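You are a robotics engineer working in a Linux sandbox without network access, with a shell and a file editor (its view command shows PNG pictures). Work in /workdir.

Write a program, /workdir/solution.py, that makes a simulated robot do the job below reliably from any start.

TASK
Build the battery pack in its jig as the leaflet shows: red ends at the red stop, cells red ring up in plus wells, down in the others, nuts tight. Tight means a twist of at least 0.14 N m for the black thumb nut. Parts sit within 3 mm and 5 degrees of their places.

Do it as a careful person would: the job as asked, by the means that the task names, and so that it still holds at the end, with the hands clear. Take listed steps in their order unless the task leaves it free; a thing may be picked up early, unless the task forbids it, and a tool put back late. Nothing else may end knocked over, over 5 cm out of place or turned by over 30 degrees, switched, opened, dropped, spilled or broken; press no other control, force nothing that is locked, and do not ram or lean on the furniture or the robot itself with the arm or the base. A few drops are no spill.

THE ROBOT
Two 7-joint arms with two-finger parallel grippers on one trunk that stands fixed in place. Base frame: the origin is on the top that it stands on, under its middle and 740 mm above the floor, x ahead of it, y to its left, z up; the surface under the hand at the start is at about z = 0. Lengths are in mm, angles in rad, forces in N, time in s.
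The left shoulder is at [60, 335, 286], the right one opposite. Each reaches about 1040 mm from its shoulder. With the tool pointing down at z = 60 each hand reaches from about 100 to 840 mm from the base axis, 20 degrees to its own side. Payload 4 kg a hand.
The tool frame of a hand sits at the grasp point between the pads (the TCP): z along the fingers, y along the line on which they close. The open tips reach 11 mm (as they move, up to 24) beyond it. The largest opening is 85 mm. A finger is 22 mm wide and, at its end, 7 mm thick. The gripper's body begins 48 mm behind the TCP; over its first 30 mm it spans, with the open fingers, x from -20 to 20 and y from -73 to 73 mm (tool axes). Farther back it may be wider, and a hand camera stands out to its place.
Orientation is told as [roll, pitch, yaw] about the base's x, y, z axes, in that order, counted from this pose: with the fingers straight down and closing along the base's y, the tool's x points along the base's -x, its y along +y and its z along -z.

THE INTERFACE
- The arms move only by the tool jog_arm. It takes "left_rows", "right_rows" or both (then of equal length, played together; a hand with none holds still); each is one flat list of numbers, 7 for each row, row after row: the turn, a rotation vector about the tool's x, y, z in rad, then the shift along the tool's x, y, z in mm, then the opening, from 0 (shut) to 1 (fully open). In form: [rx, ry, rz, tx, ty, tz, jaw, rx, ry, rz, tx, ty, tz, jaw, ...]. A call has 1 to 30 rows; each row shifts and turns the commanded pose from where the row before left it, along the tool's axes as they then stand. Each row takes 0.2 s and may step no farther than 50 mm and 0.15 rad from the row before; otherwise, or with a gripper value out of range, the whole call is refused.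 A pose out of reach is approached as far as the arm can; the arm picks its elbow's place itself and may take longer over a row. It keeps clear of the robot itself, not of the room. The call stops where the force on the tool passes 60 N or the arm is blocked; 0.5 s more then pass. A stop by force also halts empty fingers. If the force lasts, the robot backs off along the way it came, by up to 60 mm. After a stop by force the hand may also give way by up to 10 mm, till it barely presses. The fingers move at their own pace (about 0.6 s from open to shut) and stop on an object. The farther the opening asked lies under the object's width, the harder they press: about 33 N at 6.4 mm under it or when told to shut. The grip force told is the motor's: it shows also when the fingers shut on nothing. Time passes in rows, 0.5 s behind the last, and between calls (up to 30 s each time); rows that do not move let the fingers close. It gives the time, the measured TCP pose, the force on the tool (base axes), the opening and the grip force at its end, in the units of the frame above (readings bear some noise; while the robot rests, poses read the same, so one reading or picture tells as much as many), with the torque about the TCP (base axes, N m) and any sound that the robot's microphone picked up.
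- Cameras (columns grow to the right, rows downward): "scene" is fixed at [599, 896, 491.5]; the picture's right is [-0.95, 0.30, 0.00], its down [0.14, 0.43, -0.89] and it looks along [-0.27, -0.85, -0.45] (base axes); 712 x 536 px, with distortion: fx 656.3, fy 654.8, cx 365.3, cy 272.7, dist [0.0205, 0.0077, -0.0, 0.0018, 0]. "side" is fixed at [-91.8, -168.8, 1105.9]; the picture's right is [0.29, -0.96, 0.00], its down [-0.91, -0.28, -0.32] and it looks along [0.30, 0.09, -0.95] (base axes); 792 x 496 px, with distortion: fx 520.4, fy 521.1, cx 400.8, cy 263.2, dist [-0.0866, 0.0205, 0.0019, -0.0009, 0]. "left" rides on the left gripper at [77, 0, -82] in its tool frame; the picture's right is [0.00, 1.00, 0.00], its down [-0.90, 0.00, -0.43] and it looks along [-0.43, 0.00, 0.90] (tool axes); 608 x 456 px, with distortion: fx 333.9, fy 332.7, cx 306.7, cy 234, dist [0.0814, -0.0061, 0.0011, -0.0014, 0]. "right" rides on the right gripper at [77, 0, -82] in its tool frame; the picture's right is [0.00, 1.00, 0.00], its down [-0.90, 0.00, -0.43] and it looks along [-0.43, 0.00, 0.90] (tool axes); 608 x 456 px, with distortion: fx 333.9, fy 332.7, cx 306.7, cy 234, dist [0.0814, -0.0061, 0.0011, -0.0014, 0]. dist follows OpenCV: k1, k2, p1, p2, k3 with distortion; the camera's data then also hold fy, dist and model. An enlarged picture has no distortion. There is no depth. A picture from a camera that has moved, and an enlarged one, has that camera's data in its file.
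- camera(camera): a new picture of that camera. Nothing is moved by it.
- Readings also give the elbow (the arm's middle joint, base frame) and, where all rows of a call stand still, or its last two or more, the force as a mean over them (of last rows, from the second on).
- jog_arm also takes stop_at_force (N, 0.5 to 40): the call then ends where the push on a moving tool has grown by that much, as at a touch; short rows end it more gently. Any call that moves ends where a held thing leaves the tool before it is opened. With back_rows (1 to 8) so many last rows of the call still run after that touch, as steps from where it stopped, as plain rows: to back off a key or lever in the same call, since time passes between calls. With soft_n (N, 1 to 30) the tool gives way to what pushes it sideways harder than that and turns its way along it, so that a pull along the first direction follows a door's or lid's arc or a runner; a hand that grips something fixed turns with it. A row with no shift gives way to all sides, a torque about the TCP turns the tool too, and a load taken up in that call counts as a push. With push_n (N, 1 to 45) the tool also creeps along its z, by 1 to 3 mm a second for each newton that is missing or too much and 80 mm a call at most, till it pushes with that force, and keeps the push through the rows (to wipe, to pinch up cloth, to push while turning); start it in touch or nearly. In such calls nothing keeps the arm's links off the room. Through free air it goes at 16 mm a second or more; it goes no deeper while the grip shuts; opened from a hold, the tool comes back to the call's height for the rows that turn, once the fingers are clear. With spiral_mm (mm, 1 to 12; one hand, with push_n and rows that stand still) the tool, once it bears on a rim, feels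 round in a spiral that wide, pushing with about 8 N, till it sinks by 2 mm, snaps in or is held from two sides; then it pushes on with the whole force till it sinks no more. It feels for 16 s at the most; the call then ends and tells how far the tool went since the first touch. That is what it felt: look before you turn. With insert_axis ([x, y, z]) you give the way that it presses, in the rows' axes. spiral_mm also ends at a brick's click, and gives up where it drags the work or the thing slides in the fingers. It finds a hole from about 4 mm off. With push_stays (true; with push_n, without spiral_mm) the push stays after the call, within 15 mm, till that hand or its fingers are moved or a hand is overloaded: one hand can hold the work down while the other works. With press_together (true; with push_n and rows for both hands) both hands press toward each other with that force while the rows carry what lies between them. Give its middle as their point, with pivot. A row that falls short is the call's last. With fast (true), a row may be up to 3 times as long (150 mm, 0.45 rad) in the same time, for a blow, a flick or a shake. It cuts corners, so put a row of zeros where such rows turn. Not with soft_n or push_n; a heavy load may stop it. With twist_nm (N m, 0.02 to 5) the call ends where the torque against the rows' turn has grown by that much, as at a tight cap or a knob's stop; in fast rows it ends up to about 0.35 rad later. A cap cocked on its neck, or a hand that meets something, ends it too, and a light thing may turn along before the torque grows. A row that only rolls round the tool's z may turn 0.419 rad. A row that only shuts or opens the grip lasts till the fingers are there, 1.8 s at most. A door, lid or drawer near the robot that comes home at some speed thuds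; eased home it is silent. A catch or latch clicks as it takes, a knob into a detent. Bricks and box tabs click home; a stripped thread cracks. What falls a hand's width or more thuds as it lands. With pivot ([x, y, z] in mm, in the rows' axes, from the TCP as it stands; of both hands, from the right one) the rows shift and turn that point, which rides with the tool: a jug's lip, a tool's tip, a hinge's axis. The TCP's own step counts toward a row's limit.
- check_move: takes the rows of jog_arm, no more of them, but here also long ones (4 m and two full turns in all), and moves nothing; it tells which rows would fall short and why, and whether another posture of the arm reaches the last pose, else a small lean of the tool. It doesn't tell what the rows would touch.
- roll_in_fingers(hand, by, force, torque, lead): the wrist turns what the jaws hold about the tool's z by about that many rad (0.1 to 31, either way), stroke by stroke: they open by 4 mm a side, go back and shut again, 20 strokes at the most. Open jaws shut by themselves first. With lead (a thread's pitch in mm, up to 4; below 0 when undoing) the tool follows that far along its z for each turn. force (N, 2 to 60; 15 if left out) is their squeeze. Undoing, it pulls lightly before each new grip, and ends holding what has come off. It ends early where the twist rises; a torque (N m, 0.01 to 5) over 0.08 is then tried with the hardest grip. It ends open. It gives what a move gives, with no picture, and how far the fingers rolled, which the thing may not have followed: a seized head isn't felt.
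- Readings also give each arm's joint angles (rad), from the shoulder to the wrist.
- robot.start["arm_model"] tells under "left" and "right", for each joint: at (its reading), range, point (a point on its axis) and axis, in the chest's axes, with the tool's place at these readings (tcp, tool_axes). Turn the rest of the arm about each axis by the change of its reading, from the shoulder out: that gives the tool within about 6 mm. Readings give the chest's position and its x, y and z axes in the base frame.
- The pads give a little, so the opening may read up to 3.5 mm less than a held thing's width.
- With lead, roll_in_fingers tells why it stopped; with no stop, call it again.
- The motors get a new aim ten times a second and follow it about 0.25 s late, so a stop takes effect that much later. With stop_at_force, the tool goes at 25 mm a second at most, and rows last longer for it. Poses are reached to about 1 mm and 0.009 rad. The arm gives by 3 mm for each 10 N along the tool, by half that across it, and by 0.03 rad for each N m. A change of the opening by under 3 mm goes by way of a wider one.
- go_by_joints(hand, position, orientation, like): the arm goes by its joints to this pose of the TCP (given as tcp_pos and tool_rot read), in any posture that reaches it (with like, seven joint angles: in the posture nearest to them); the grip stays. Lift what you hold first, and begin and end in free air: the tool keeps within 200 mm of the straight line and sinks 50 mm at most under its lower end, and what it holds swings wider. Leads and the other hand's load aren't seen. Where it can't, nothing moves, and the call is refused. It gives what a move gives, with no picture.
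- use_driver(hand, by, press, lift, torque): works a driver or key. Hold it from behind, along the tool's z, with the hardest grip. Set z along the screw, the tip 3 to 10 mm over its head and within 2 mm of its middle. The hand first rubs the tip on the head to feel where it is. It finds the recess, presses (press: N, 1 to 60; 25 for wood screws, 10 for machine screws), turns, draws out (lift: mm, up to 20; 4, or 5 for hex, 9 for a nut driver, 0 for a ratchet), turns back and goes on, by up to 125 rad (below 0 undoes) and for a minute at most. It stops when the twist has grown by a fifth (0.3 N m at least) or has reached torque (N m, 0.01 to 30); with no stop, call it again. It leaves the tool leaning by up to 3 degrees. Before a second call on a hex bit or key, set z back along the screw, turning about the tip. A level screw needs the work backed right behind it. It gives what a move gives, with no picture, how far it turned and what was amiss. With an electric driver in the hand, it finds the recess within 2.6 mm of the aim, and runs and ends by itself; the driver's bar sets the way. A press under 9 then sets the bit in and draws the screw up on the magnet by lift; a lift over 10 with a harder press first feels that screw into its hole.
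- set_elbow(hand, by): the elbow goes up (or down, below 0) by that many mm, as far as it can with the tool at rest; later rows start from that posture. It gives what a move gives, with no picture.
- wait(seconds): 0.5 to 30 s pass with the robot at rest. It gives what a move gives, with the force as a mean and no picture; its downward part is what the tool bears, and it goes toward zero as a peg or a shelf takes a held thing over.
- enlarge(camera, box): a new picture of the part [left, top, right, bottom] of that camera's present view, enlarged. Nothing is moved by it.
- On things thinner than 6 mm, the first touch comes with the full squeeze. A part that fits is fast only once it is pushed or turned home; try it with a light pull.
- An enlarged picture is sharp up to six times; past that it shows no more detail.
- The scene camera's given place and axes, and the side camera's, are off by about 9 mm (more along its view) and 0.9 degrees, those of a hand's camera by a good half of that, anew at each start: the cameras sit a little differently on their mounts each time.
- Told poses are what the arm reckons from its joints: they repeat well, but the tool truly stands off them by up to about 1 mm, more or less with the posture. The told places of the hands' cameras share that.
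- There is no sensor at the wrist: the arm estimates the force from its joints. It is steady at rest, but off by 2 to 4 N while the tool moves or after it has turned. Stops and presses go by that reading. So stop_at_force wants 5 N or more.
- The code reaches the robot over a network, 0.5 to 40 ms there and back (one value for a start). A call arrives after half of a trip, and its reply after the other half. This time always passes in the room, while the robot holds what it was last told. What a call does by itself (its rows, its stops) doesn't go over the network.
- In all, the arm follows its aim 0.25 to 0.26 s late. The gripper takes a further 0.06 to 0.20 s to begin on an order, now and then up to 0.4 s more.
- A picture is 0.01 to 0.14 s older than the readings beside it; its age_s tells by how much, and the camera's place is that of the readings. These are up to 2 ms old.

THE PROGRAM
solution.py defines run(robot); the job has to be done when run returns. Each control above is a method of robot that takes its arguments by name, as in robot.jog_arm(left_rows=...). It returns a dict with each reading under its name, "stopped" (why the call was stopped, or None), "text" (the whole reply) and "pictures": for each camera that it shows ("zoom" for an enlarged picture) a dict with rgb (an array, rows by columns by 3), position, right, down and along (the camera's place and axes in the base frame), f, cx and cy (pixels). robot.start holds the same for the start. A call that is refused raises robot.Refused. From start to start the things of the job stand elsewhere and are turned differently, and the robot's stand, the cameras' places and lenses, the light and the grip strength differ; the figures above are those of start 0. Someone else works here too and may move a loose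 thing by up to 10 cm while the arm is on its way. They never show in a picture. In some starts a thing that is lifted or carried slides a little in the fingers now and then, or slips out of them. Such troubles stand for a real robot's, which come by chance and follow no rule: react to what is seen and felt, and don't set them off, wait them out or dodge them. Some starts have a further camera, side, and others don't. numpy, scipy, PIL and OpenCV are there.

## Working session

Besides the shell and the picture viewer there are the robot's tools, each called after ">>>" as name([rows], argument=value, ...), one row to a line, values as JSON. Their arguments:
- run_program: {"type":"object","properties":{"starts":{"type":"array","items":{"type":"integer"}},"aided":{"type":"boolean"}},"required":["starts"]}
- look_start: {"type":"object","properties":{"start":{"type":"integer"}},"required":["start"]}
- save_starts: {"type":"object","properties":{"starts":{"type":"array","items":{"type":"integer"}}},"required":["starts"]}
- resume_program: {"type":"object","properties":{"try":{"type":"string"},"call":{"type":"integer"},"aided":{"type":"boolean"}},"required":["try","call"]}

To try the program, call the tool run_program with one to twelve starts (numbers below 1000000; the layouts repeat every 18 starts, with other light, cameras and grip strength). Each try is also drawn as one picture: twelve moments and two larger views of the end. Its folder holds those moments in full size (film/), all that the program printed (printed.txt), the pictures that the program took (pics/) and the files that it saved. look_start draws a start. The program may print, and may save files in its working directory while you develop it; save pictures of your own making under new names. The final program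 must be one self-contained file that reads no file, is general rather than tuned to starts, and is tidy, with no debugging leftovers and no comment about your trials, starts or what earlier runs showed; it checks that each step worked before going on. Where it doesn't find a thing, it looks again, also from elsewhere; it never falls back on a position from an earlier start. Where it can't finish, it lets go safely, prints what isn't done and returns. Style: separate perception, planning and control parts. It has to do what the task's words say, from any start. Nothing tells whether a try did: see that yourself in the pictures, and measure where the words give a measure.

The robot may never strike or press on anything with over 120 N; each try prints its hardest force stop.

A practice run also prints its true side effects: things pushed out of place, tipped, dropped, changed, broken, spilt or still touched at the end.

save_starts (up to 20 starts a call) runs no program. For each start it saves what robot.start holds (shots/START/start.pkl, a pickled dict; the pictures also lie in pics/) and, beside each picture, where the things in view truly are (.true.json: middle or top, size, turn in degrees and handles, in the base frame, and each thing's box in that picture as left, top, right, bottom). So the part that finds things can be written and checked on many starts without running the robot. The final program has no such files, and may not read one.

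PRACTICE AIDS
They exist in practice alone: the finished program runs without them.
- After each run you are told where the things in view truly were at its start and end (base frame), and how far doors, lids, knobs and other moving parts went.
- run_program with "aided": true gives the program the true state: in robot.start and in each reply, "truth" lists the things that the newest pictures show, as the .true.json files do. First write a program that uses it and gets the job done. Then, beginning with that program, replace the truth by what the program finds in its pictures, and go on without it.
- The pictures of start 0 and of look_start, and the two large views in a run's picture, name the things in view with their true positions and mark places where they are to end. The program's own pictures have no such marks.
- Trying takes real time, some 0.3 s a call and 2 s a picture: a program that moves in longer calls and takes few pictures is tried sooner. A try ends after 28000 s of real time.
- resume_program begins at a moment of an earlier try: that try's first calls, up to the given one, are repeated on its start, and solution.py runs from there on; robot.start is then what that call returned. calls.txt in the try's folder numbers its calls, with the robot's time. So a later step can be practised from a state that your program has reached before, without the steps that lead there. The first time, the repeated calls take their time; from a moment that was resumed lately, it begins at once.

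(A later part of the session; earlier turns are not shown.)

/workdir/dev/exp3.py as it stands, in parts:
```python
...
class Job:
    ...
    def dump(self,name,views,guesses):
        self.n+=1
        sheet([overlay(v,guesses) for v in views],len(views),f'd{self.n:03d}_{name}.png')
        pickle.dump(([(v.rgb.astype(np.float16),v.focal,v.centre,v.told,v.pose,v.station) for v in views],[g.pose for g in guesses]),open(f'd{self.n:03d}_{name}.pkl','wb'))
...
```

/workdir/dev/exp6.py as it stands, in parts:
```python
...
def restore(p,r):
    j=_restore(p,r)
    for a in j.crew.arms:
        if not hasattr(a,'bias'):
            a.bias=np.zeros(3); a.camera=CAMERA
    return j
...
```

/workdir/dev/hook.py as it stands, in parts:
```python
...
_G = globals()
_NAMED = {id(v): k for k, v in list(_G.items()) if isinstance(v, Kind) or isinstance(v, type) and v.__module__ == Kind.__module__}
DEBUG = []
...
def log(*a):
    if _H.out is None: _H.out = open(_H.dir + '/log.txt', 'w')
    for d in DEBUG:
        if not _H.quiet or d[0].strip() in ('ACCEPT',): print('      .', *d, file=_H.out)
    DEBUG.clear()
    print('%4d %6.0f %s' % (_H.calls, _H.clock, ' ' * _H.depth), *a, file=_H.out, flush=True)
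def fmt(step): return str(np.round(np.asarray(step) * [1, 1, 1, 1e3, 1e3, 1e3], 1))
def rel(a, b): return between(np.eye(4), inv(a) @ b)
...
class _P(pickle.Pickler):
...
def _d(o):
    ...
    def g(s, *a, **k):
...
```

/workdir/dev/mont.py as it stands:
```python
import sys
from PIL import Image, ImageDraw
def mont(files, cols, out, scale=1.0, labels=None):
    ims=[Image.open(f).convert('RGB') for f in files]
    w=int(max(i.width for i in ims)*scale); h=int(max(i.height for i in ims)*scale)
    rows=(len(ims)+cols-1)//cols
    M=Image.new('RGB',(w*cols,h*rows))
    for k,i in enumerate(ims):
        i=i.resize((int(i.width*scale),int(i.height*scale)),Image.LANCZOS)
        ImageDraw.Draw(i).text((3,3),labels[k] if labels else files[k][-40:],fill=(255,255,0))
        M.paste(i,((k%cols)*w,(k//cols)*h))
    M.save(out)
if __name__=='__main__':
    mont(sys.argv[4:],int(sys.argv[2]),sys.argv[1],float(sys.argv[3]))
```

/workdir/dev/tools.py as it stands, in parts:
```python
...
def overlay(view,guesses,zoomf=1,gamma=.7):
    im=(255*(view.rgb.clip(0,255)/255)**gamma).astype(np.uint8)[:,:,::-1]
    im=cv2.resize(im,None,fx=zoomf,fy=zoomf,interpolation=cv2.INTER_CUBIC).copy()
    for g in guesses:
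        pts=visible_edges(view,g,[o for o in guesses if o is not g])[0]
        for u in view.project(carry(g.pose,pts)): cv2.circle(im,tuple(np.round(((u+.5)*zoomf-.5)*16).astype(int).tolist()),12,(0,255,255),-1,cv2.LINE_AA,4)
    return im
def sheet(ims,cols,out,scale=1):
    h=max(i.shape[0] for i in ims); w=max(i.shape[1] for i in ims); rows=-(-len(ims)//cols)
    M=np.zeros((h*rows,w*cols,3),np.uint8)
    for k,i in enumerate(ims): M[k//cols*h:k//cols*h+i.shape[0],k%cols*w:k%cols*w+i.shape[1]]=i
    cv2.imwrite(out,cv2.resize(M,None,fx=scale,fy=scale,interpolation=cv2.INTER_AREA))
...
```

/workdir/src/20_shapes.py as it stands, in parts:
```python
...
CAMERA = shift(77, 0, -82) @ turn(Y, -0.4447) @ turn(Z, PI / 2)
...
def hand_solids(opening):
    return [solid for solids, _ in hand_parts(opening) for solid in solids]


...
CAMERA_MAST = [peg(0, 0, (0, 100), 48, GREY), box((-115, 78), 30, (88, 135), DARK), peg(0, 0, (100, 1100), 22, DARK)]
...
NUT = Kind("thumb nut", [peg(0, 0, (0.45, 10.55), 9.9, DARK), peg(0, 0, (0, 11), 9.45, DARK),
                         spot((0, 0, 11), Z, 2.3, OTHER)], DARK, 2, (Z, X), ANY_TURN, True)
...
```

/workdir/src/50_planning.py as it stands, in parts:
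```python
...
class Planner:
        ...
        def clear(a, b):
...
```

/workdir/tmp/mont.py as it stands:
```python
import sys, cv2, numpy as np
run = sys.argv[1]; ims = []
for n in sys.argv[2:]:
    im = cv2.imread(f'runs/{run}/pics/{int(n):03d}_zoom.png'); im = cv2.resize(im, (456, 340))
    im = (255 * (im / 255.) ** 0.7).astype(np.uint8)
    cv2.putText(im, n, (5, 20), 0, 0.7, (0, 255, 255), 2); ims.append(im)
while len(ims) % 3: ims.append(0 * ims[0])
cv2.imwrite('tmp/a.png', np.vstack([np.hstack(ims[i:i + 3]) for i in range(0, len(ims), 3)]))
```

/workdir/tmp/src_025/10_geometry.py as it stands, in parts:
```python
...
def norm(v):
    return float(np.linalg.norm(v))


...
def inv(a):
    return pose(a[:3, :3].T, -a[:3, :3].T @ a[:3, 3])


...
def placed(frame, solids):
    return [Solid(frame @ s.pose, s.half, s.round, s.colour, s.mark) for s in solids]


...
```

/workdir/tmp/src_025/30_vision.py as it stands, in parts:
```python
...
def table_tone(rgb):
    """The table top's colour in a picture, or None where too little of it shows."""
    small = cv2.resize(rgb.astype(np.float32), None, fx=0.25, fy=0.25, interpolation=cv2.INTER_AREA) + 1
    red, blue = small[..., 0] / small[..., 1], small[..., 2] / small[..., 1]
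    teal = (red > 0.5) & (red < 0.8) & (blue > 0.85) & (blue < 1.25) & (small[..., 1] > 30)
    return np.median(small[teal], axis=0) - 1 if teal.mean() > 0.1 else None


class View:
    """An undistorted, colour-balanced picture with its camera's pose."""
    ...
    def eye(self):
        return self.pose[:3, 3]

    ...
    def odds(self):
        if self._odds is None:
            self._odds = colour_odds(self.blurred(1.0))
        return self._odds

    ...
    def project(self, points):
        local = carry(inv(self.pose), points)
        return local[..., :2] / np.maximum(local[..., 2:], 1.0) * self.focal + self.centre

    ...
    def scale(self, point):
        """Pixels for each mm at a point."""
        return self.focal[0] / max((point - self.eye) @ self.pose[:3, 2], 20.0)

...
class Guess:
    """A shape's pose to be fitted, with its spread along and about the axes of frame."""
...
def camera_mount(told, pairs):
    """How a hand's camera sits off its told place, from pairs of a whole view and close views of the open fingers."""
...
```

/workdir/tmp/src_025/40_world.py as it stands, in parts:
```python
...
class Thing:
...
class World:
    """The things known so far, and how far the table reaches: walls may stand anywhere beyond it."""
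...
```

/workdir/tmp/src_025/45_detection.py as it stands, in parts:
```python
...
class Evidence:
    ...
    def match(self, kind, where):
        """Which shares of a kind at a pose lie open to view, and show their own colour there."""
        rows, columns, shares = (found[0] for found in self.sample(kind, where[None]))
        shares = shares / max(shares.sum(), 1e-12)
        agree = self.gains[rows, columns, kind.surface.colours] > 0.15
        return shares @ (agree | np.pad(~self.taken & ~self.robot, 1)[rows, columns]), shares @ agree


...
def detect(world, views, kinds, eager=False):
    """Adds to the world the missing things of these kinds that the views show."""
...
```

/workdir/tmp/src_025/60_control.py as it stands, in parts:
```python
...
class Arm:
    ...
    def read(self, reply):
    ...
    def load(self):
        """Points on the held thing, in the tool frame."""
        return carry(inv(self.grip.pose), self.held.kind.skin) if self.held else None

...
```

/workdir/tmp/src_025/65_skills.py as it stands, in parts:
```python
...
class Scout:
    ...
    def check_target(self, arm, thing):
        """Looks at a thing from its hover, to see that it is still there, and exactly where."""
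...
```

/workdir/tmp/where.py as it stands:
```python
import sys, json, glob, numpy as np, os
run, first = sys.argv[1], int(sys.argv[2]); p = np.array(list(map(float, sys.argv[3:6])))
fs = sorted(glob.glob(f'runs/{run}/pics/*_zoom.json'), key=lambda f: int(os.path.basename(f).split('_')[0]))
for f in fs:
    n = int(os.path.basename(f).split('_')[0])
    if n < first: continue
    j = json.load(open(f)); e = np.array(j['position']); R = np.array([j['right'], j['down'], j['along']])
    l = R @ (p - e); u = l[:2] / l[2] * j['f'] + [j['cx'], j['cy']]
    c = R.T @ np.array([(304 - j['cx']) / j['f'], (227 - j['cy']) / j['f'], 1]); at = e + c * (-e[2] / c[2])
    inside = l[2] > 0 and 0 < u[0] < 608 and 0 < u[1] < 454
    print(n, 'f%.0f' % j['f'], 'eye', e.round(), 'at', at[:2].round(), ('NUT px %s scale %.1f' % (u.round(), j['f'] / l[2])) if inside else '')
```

```bash
cd /workdir && cat > tmp/n1.py <<'P'
import glob, sys, os, json, pickle
for f in sorted(glob.glob('/workdir/src/*.py')) + ['/workdir/dev/hook.py']: exec(compile(open(f).read(), f, 'exec'))
RUN = '/workdir/runs/026_start65'
def shot(n):
    j = json.load(open(f'{RUN}/pics/{n:03d}_zoom.json')); j['rgb'] = cv2.imread(f'{RUN}/pics/{n:03d}_zoom.png')[:, :, ::-1].copy(); return j
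if not os.path.exists('tmp/n1.pkl'):
    st = pickle.load(open('shots/0/start.pkl', 'rb'))
    res = {}
    for side, groups in (('left', [(4, 5, 6), (15, 16, 17), (21, 22, 23)]), ('right', [(8, 9, 11), (26, 27, 28), (32, 33, 34)])):
        tone = np.median([t for g in groups if (t := table_tone(shot(g[0])['rgb'])) is not None], axis=0)
        p0 = json.load(open(f'{RUN}/pics/000_{side}.json'))
        pairs = [(View(shot(a), tone), [View(shot(b), tone), View(shot(c), tone)]) for a, b, c in groups]
        m = camera_mount(CAMERA, pairs); print(side, tone, fmt(rel(np.eye(4), m)))
        res[side] = tone, m
    pickle.dump(res, open('tmp/n1.pkl', 'wb'))
res = pickle.load(open('tmp/n1.pkl', 'rb'))
def view(n, side='left'):
    v = View(shot(n), res[side][0], res[side][1], n); tool = v.told @ inv(CAMERA); v.robot = placed(tool, hand_solids(85.2)) + CAMERA_MAST; return v
def world():
    w = World(np.array([[-100, -900, 0], [800, -900, 0], [800, 500, 0], [-100, 500, 0.]])); return w
if __name__ == '__main__':
    ims = []
    for n in (865, 868, 894, 897, 924, 1261, 1310, 1613):
        v = view(n); w = world(); DEBUG.clear()
        detect(w, [v], [NUT], True); print(n, DEBUG, [_d(t) for t in w.things])
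        lab = v.odds.argmax(-1); pal = np.array([(0,90,90),(128,128,128),(0,0,0),(255,255,255),(0,0,255),(0,128,255),(0,80,160),(255,0,0),(128,255,128),(0,160,0),(255,0,255)], np.uint8)
        ims += [overlay(v, [Guess(NUT.shape, t.pose, None) for t in w.things]), pal[lab]]
    sheet(ims, 4, 'tmp/a.png', 0.55)
P
OMP_NUM_THREADS=1 python3 tmp/n1.py
```

```text
left [46.75 70.56 69.06] [-3.8 -7.2 -8.5 -1.4 -3.7  2.5]
right [47.06 72.69 72.  ] [-5.   5.9  5.8  5.4 -1.4  2.3]
865 [('thumb nut@[118.6 -46.5   7.7]^16', 'sc', np.float64(0.52), 1, np.float64(0.9)), ('thumb nut@[117.6 -47.6   6.3]^97', 'sc', np.float64(0.59), 1, np.float64(0.92))] []
868 [('thumb nut@[120.2 -46.9   5.3]^0', 'sc', np.float64(0.5), 1, np.float64(0.37)), ('thumb nut@[121.7 -44.3   6.6]^98', 'sc', np.float64(0.56), 1, np.float64(0.83))] []
894 [('thumb nut@[126.8  10.    5.8]^4', 'sc', np.float64(0.61), 1, np.float64(1.08)), ('thumb nut@[128.3  12.7   9.3]^90', 'sc', np.float64(0.73), 1, np.float64(1.54)), ('thumb nut@[126.9  10.1   6. ]^4', 'sc', np.float64(0.6), 1, np.float64(1.02)), ('thumb nut@[129.6  14.8  11.2]^68', 'sc', np.float64(0.56), 1, np.float64(0.79))] ['thumb nut@[128.3  12.7   9.3]^90']
897 [('thumb nut@[127.7  10.9   5.5]^0', 'sc', np.float64(0.49), 1, np.float64(0.81)), ('thumb nut@[128.6  12.8   9. ]^90', 'sc', np.float64(0.58), 1, np.float64(1.33))] ['thumb nut@[128.6  12.8   9. ]^90']
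924 [('thumb nut@[149.1  31.9   5.4]^0', 'sc', np.float64(0.12), 1, np.float64(0.08)), ('thumb nut@[147.9  31.7   9.7]^90', 'sc', np.float64(0.39), 1, np.float64(0.62))] []
1261 [('thumb nut@[149.4  34.4   9.9]^90', 'sc', np.float64(0.35), 1, np.float64(0.97))] []
1310 [('thumb nut@[134.4   9.5   9.7]^90', 'sc', np.float64(0.46), 1, np.float64(0.75))] []
1613 [('thumb nut@[136.2  24.3   5.4]^0', 'sc', np.float64(0.4), 1, np.float64(0.76)), ('thumb nut@[141.   19.6   9.7]^90', 'sc', np.float64(0.48), 1, np.float64(1.02))] []
```

View /workdir/tmp/a.png

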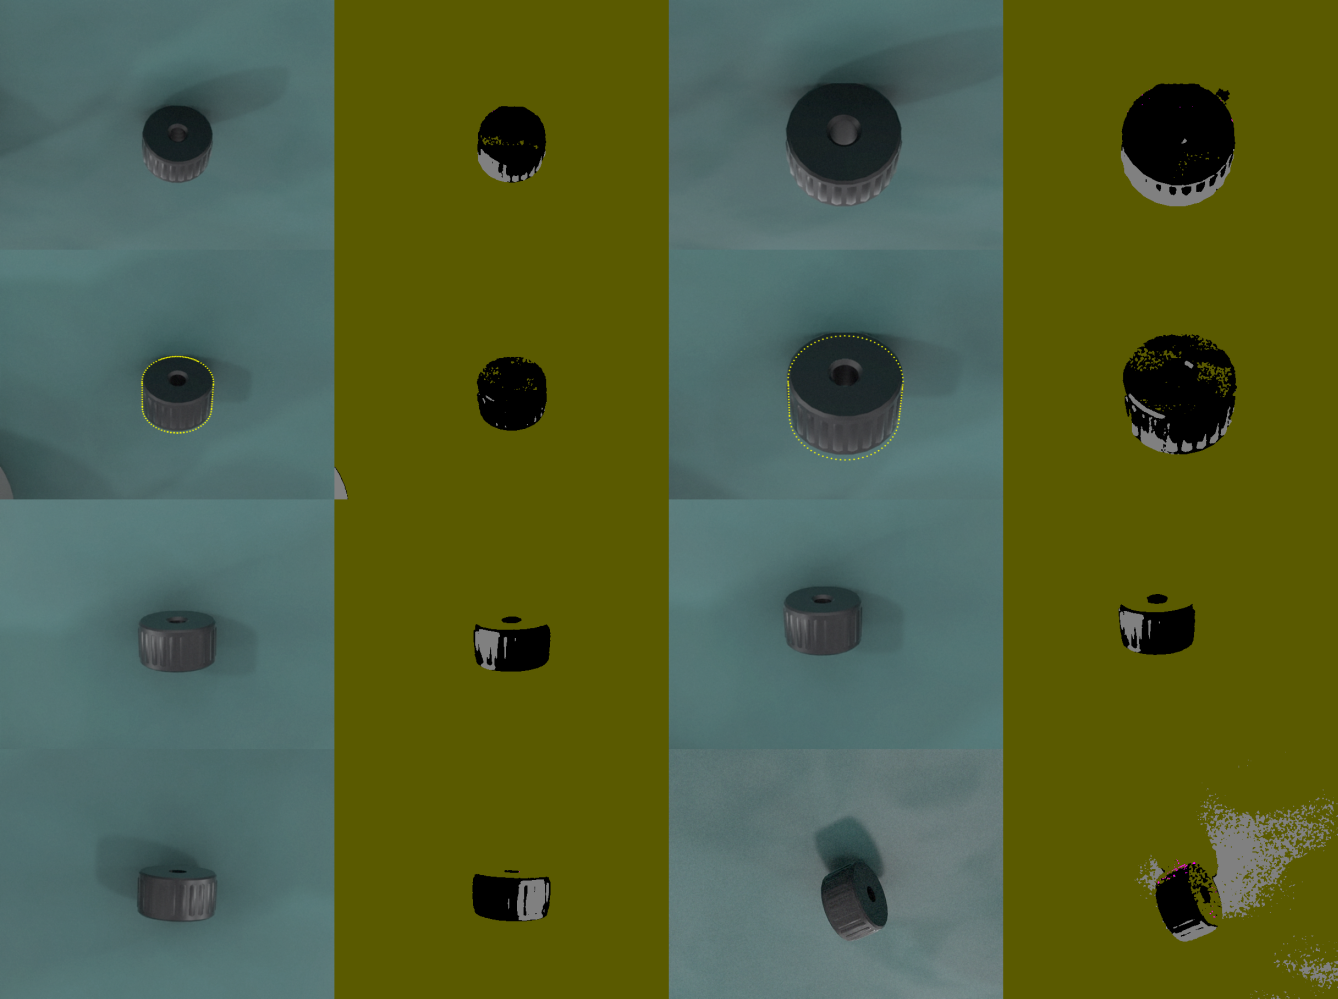

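```bash
cd /workdir && grep -h -A4 "check_target.*thumb nut" runs/025_start37/log.txt | head -30; grep -c "check_target.*thumb nut" runs/02[1-5]*/log.txt; python3 - <<'P'
import json,glob
j=json.load(open(glob.glob('/workdir/shots/16/pics/*left*.true.json')[0])); 
print(str(j)[:1500])
P
```

```text
 737   1057   check_target right thumb nut@[ 73.6 239.7   5.4]^0
      . thumb nut@[ 72.1 239.1   5.5]^0 sc 0.56 1 2.22
      . thumb nut@[ 73.7 238.1   9.7]^90 sc 0.68 1 0.96
      . thumb nut@[ 72.2 239.    5.5]^0 sc 0.47 1 2.23
 740   1058      fit sup 0.94/100 [ 0.1 -0.1  0.1  0.1  0.   5. ] cam [-0.   0.  -0.1 -0.1 -0.1 -0. ]
--
 766   1094   check_target right thumb nut@[479.9  81.2   5.5]^0
      . thumb nut@[480.2  80.5   8.4]^2 sc 0.73 1 2.49
      . thumb nut@[479.7  81.1   9.7]^90 sc 0.7 1 0.81
      . thumb nut@[479.3  81.1   5.5]^0 sc 0.59 1 2.19
 769   1095      fit sup 0.83/86 [-0.1  0.1  0.1  0.2  0.1 15.2] cam [ 0.  -0.  -0.1 -0.1 -0.1 -0. ]
--
 821   1285   check_target right thumb nut@[147.9 356.5   5.4]^0
      . thumb nut@[146.6 356.    5.5]^0 sc 0.68 1 2.4
      . thumb nut@[148.6 355.7   9.7]^90 sc 0.78 1 0.94
      . thumb nut@[146.7 356.    5.5]^1 sc 0.58 1 2.31
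 824   1286      fit sup 0.92/97 [ 0.   0.2  0.1 14.4  1.4 24.1] cam [-0.  -0.  -0.  -0.  -0.1 -0. ]
--
 850   1322   check_target right thumb nut@[239.7  59.6   5.4]^0
      . thumb nut@[239.9  59.2   5.5]^0 sc 0.68 1 2.3
      . thumb nut@[240.1  59.5  10.9]^101 sc 0.66 1 0.91
      . thumb nut@[239.9  59.2   5.5]^0 sc 0.57 1 2.2
 853   1323      fit sup 0.85/88 [  0.4  -0.2   0.   -0.2  -0.2 -22.9] cam [-0.   0.  -0.   0.1  0.1  0. ]
runs/021_start23/log.txt:5
runs/021_start25/log.txt:3
runs/022_start26/log.txt:3
runs/022_start28/log.txt:3
runs/022_start29/log.txt:9
runs/022_start30/log.txt:3
runs/023_start29/log.txt:10
runs/024_start31/log.txt:6
runs/024_start32/log.txt:3
runs/024_start33/log.txt:4
runs/024_start35/log.txt:2
runs/025_start37/log.txt:4
runs/025_start42/log.txt:4
runs/025_start45/log.txt:3
runs/025_start52/log.txt:4
{'time_s': 0.0, 'things': [{'name': 'cell case', 'centre': [451.0, -237.0, 60.0], 'size': [186.0, 32.0, 108.0], 'yaw': 63.0, 'tilt': 0, 'foot_top_z': [6.0, 114.0]}, {'name': 'white cell frame', 'centre': [341.0, 163.0, 17.0], 'size': [186.0, 32.0, 19.0], 'yaw': -170.0, 'tilt': 0, 'foot_top_z': [8.0, 27.0]}, {'name': 'green balance board', 'centre': [315.0, -138.0, 23.0], 'size': [186.0, 32.0, 9.0], 'yaw': 77.0, 'tilt': 0, 'foot_top_z': [18.0, 27.0]}, {'name': 'blue pack cover', 'centre': [196.0, -132.0, 16.0], 'size': [186.0, 39.0, 20.0], 'yaw': 38.0, 'tilt': 4, 'foot_top_z': [0.0, 31.0]}, {'name': 'red-ringed cell', 'centre': [331.0, 607.0, 41.0], 'size': [21.0, 21.0, 70.0], 'yaw': -140.0, 'tilt': 0, 'foot_top_z': [6.0, 77.0], 'box': [137, 182, 188, 228]}, {'name': 'red-ringed cell', 'centre': [326.0, 532.0, 41.0], 'size': [21.0, 21.0, 70.0], 'yaw': 9.0, 'tilt': 0, 'foot_top_z': [6.0, 77.0], 'box': [44, 176, 114, 223]}, {'name': 'red-ringed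 cell', 'centre': [281.0, 488.0, 41.0], 'size': [21.0, 21.0, 70.0], 'yaw': -59.0, 'tilt': 0, 'foot_top_z': [6.0, 77.0], 'box': [-20, 128, 54, 172]}, {'name': 'red-ringed cell', 'centre': [535.0, 566.0, 11.0], 'size': [21.0, 21.0, 70.0], 'yaw': 75.0, 'tilt': 90, 'foot_top_z': [-4.0, 26.0], 'box': [165, 314, 182, 359]}, {'name': 'red-ringed cell', 'centre': [579.0, 423.0, 35.0], 'size': [21.0, 21.0, 70.0], 'yaw': -44.0, 'tilt': 0, 'foot_top_z': [0.0, 71.0], 'box': [18, 356, 79, 417]}, {'name': 'red-ringed cell', 'centre': [280.0, 255.0, 35.0
```

```bash
cd /workdir && python3 tmp/where.py 026_start77 840 113 -74 12 | grep -v "470\.\]\|469\.\]\|471\.\]" | head -70
```

```text
976 f343 eye [  84. -146.  248.] at [123. -39.] NUT px [301. 187.] scale 1.4
977 f1586 eye [  84. -146.  248.] at [118. -77.] NUT px [341. 257.] scale 6.5
980 f1803 eye [  87. -146.  170.] at [118. -75.] NUT px [355. 274.] scale 10.3
989 f1062 eye [  87. -148.  247.] at [158.  17.] 
994 f1054 eye [504.  65. 253.] at [318.  66.] 
997 f448 eye [505.  66. 244.] at [428.  54.] 
998 f1048 eye [505.  66. 244.] at [323.  64.] 
1000 f810 eye [189.  59. 311.] at [563.  56.] 
1003 f448 eye [505.  68. 227.] at [435.  49.] 
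1004 f1062 eye [505.  68. 227.] at [336.  65.] 
1005 f810 eye [189.  59. 311.] at [563.  58.] 
1023 f1050 eye [504.  60. 248.] at [350.  63.] 
1039 f1034 eye [672.  63. 248.] at [534.  70.] 
1057 f1057 eye [504.  59. 249.] at [353.  65.] 
```

```bash
cd /workdir && python3 tmp/where.py 026_start77 700 113 -74 12 | grep -v "470\.\]\|469\.\]\|471\.\]" | head -50 | tail -42
```

```text
713 f490 eye [ 624. -104.  251.] at [556. -95.] 
716 f403 eye [ 625. -104.  166.] at [559. -96.] 
725 f343 eye [ 625. -104.  251.] at [511. -93.] 
729 f343 eye [587.  61. 256.] at [474.  60.] 
732 f343 eye [586.  62. 238.] at [481.  61.] 
734 f803 eye [511. 307. 304.] at [502. -26.] 
737 f343 eye [587.  60. 220.] at [489.  59.] 
738 f828 eye [511. 307. 304.] at [502. -12.] 
746 f404 eye [588.  61. 257.] at [485.  61.] 
747 f858 eye [511. 307. 304.] at [503.   1.] 
751 f343 eye [283. -91. 248.] at [170. -79.] NUT px [306. 295.] scale 1.2
752 f1602 eye [283. -91. 248.] at [208. -76.] 
755 f1803 eye [282. -89. 170.] at [206. -77.] 
766 f343 eye [ 278. -108.  248.] at [171. -69.] NUT px [334. 291.] scale 1.2
767 f1602 eye [ 278. -108.  248.] at [210. -77.] 
777 f343 eye [254. -93. 248.] at [277.  18.] NUT px [538.  55.] scale 1.6
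778 f1586 eye [254. -93. 248.] at [275. -20.] 
781 f1802 eye [253. -93. 170.] at [275. -18.] 
790 f1060 eye [254. -93. 248.] at [302.  77.] 
794 f1048 eye [670.  43. 253.] at [493.  95.] 
797 f504 eye [670.  44. 246.] at [488.  82.] 
798 f1054 eye [670.  44. 246.] at [498.  93.] 
800 f656 eye [356.  60. 311.] at [629.  53.] 
803 f514 eye [671.  44. 227.] at [498.  80.] 
804 f1054 eye [671.  44. 227.] at [512.  91.] 
805 f710 eye [356.  60. 311.] at [616.  54.] 
820 f343 eye [232.  61. 211.] at [  63. -135.] NUT px [301. 174.] scale 1.3
821 f1669 eye [232.  61. 211.] at [101. -84.] NUT px [317. 205.] scale 6.3
976 f343 eye [  84. -146.  248.] at [123. -39.] NUT px [301. 187.] scale 1.4
977 f1586 eye [  84. -146.  248.] at [118. -77.] NUT px [341. 257.] scale 6.5
980 f1803 eye [  87. -146.  170.] at [118. -75.] NUT px [355. 274.] scale 10.3
989 f1062 eye [  87. -148.  247.] at [158.  17.] 
994 f1054 eye [504.  65. 253.] at [318.  66.] 
997 f448 eye [505.  66. 244.] at [428.  54.] 
998 f1048 eye [505.  66. 244.] at [323.  64.] 
1000 f810 eye [189.  59. 311.] at [563.  56.] 
1003 f448 eye [505.  68. 227.] at [435.  49.] 
1004 f1062 eye [505.  68. 227.] at [336.  65.] 
1005 f810 eye [189.  59. 311.] at [563.  58.] 
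1023 f1050 eye [504.  60. 248.] at [350.  63.] 
1039 f1034 eye [672.  63. 248.] at [534.  70.] 
1057 f1057 eye [504.  59. 249.] at [353.  65.] 
```

```bash
cd /workdir && python3 tmp/mont.py 026_start77 751 752 755 766 767 777 778 820 821 976 977 980
```

```text
(no output)
```

View /workdir/tmp/a.png

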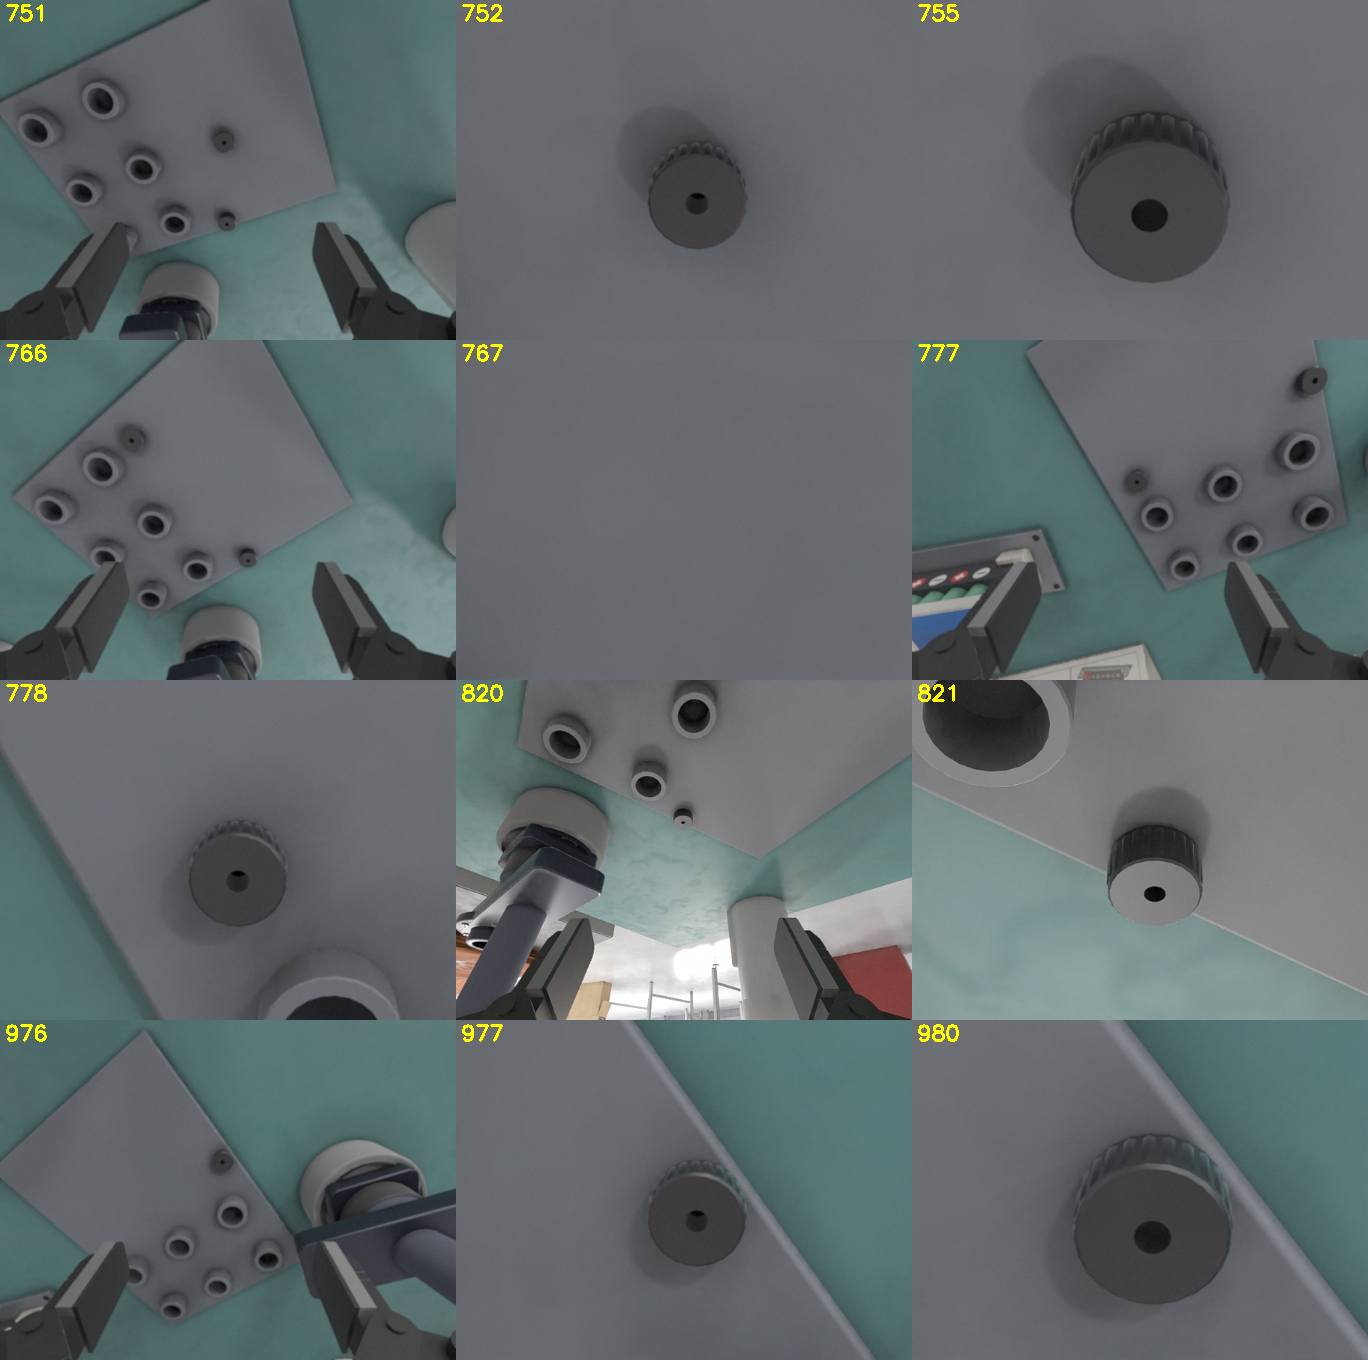

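```bash
cd /workdir && cat > dev/nutset.py <<'P'
# collects nut close-ups of dev runs into tmp/nutset.pkl: (name, picture, tone, mount, tool, believed middle, ck path, outcome)
import re
LIB=1
exec(open('/workdir/dev/replay.py').read())
class R:
    class Refused(Exception): pass
out=[]
for d in sorted(glob.glob('/workdir/runs/02[1-9]_*')):
    if not os.path.exists(d+'/log.txt'): continue
    L=open(d+'/log.txt').read().split('\n'); want={}
    for i,l in enumerate(L):
        m=re.match(r' *(\d+) +\d+ +(check_target|check_again) (\w+) thumb nut@\[(.*?)\]\^(\d+)',l)
        if not m: continue
        j=next(k for k in range(i+1,len(L)) if '  -> ' in L[k] or 'SETBACK' in L[k])
        last=int(L[j].split()[0]); bad='SETBACK' in L[j] or 'SETBACK' in ''.join(x for x in L[j+1:j+3] if 'not where' in x or 'has moved' in x)
        want[last]=(m.group(2),m.group(3),np.array(m.group(4).split(),float),int(m.group(1)),bad,L[j].split('->')[-1])
    cks=sorted(int(f[-8:-4]) for f in glob.glob(d+'/ck*.pkl'))
    f=open(d+'/calls.pkl','rb')
    while True:
        try: n,name,k,r=pickle.load(f)
        except EOFError: break
        if n in want and name=='enlarge' and k['box'][2]-k['box'][0]<400:
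            what,side,mid,first,bad,res=want[n]; ck=max(c for c in cks if c<=first)
            try: job=restore(f'{d}/ck{ck:04d}.pkl',R)
            except Exception as e: print('skip',d,e); continue
            arm=next(a for a in job.crew.arms if a.side==side)
            things=[(_NAMED[id(t.kind)],t.pose,t.state) for t in job.world.things if not (t.kind is NUT and norm(t.middle-mid)<25)]
            out.append(dict(name=f'{d[-11:]}:{n}',what=what,pic=r['pictures']['zoom'],tone=np.median(arm.tones,axis=0),mount=arm.mount,mid=mid,bad=bad,res=res,things=things))
print(len(out),sum(o['bad'] for o in out)); pickle.dump(out,open('/workdir/tmp/nutset.pkl','wb'))
P
OMP_NUM_THREADS=1 python3 dev/nutset.py
```

```text
115 12
```

```bash
cd /workdir && grep -h "SETBACK.*nut" runs/0[12]*/log.txt | sed 's/.*SETBACK//; s/|.*//' | sort | uniq -c; grep -l "SETBACK.*nut slipped" runs/*/log.txt; cat > tmp/n2.py <<'P'
import glob, sys, os, json, pickle
for f in sorted(glob.glob('/workdir/src/*.py')) + ['/workdir/dev/hook.py']: exec(compile(open(f).read(), f, 'exec'))
S = pickle.load(open('/workdir/tmp/nutset.pkl', 'rb'))
def mk(o):
    v = View(dict(o['pic'], rgb=cv2.imdecode(o['pic']['rgb'], 1)), o['tone'], o['mount'], 0); v.robot = placed(v.told @ inv(CAMERA), hand_solids(85.2)) + CAMERA_MAST
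    w = World(np.array([[-100, -900, 0], [900, -900, 0], [900, 900, 0], [-100, 900, 0.]])); w.things = [Thing(_G[k], p, s) for k, p, s in o['things']]
    return v, w
def crop(v, mid, im=None, px=4.0, n=150):
    z = px / v.scale(mid); c = v.project(mid) * z - n / 2
    im = (255 * (v.rgb.clip(0, 255) / 255) ** .6).astype(np.uint8)[:, :, ::-1] if im is None else im
    return cv2.warpAffine(im, np.c_[np.eye(2) * z, -c], (n, n))
if __name__ == '__main__':
    ims = []
    for i, o in enumerate(S):
        if o['what'] != 'check_target': continue
        v, w = mk(o); im = crop(v, o['mid']); cv2.putText(im, str(i), (2, 14), 0, .5, (0, 0, 255) if o['bad'] else (0, 255, 255), 1); ims.append(im)
    sheet(ims, 9, 'tmp/a.png')
P
python3 tmp/n2.py
```

```text
      1  no hand can take the thumb nut 
      3  no thumb nut is to be seen 
      2  the fingers did not shut on the thumb nut 
      1  the thumb nut does not sit in its place 
      1  the thumb nut has moved 
      2  the thumb nut has slid in the fingers 
      1  the thumb nut has to be taken in another way 
     22  the thumb nut is not seen clearly over its place 
     14  the thumb nut is not where it was 
      5  the thumb nut lies otherwise than it seemed 
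      1  the thumb nut slipped from the right hand 
runs/022_start29/log.txt
```

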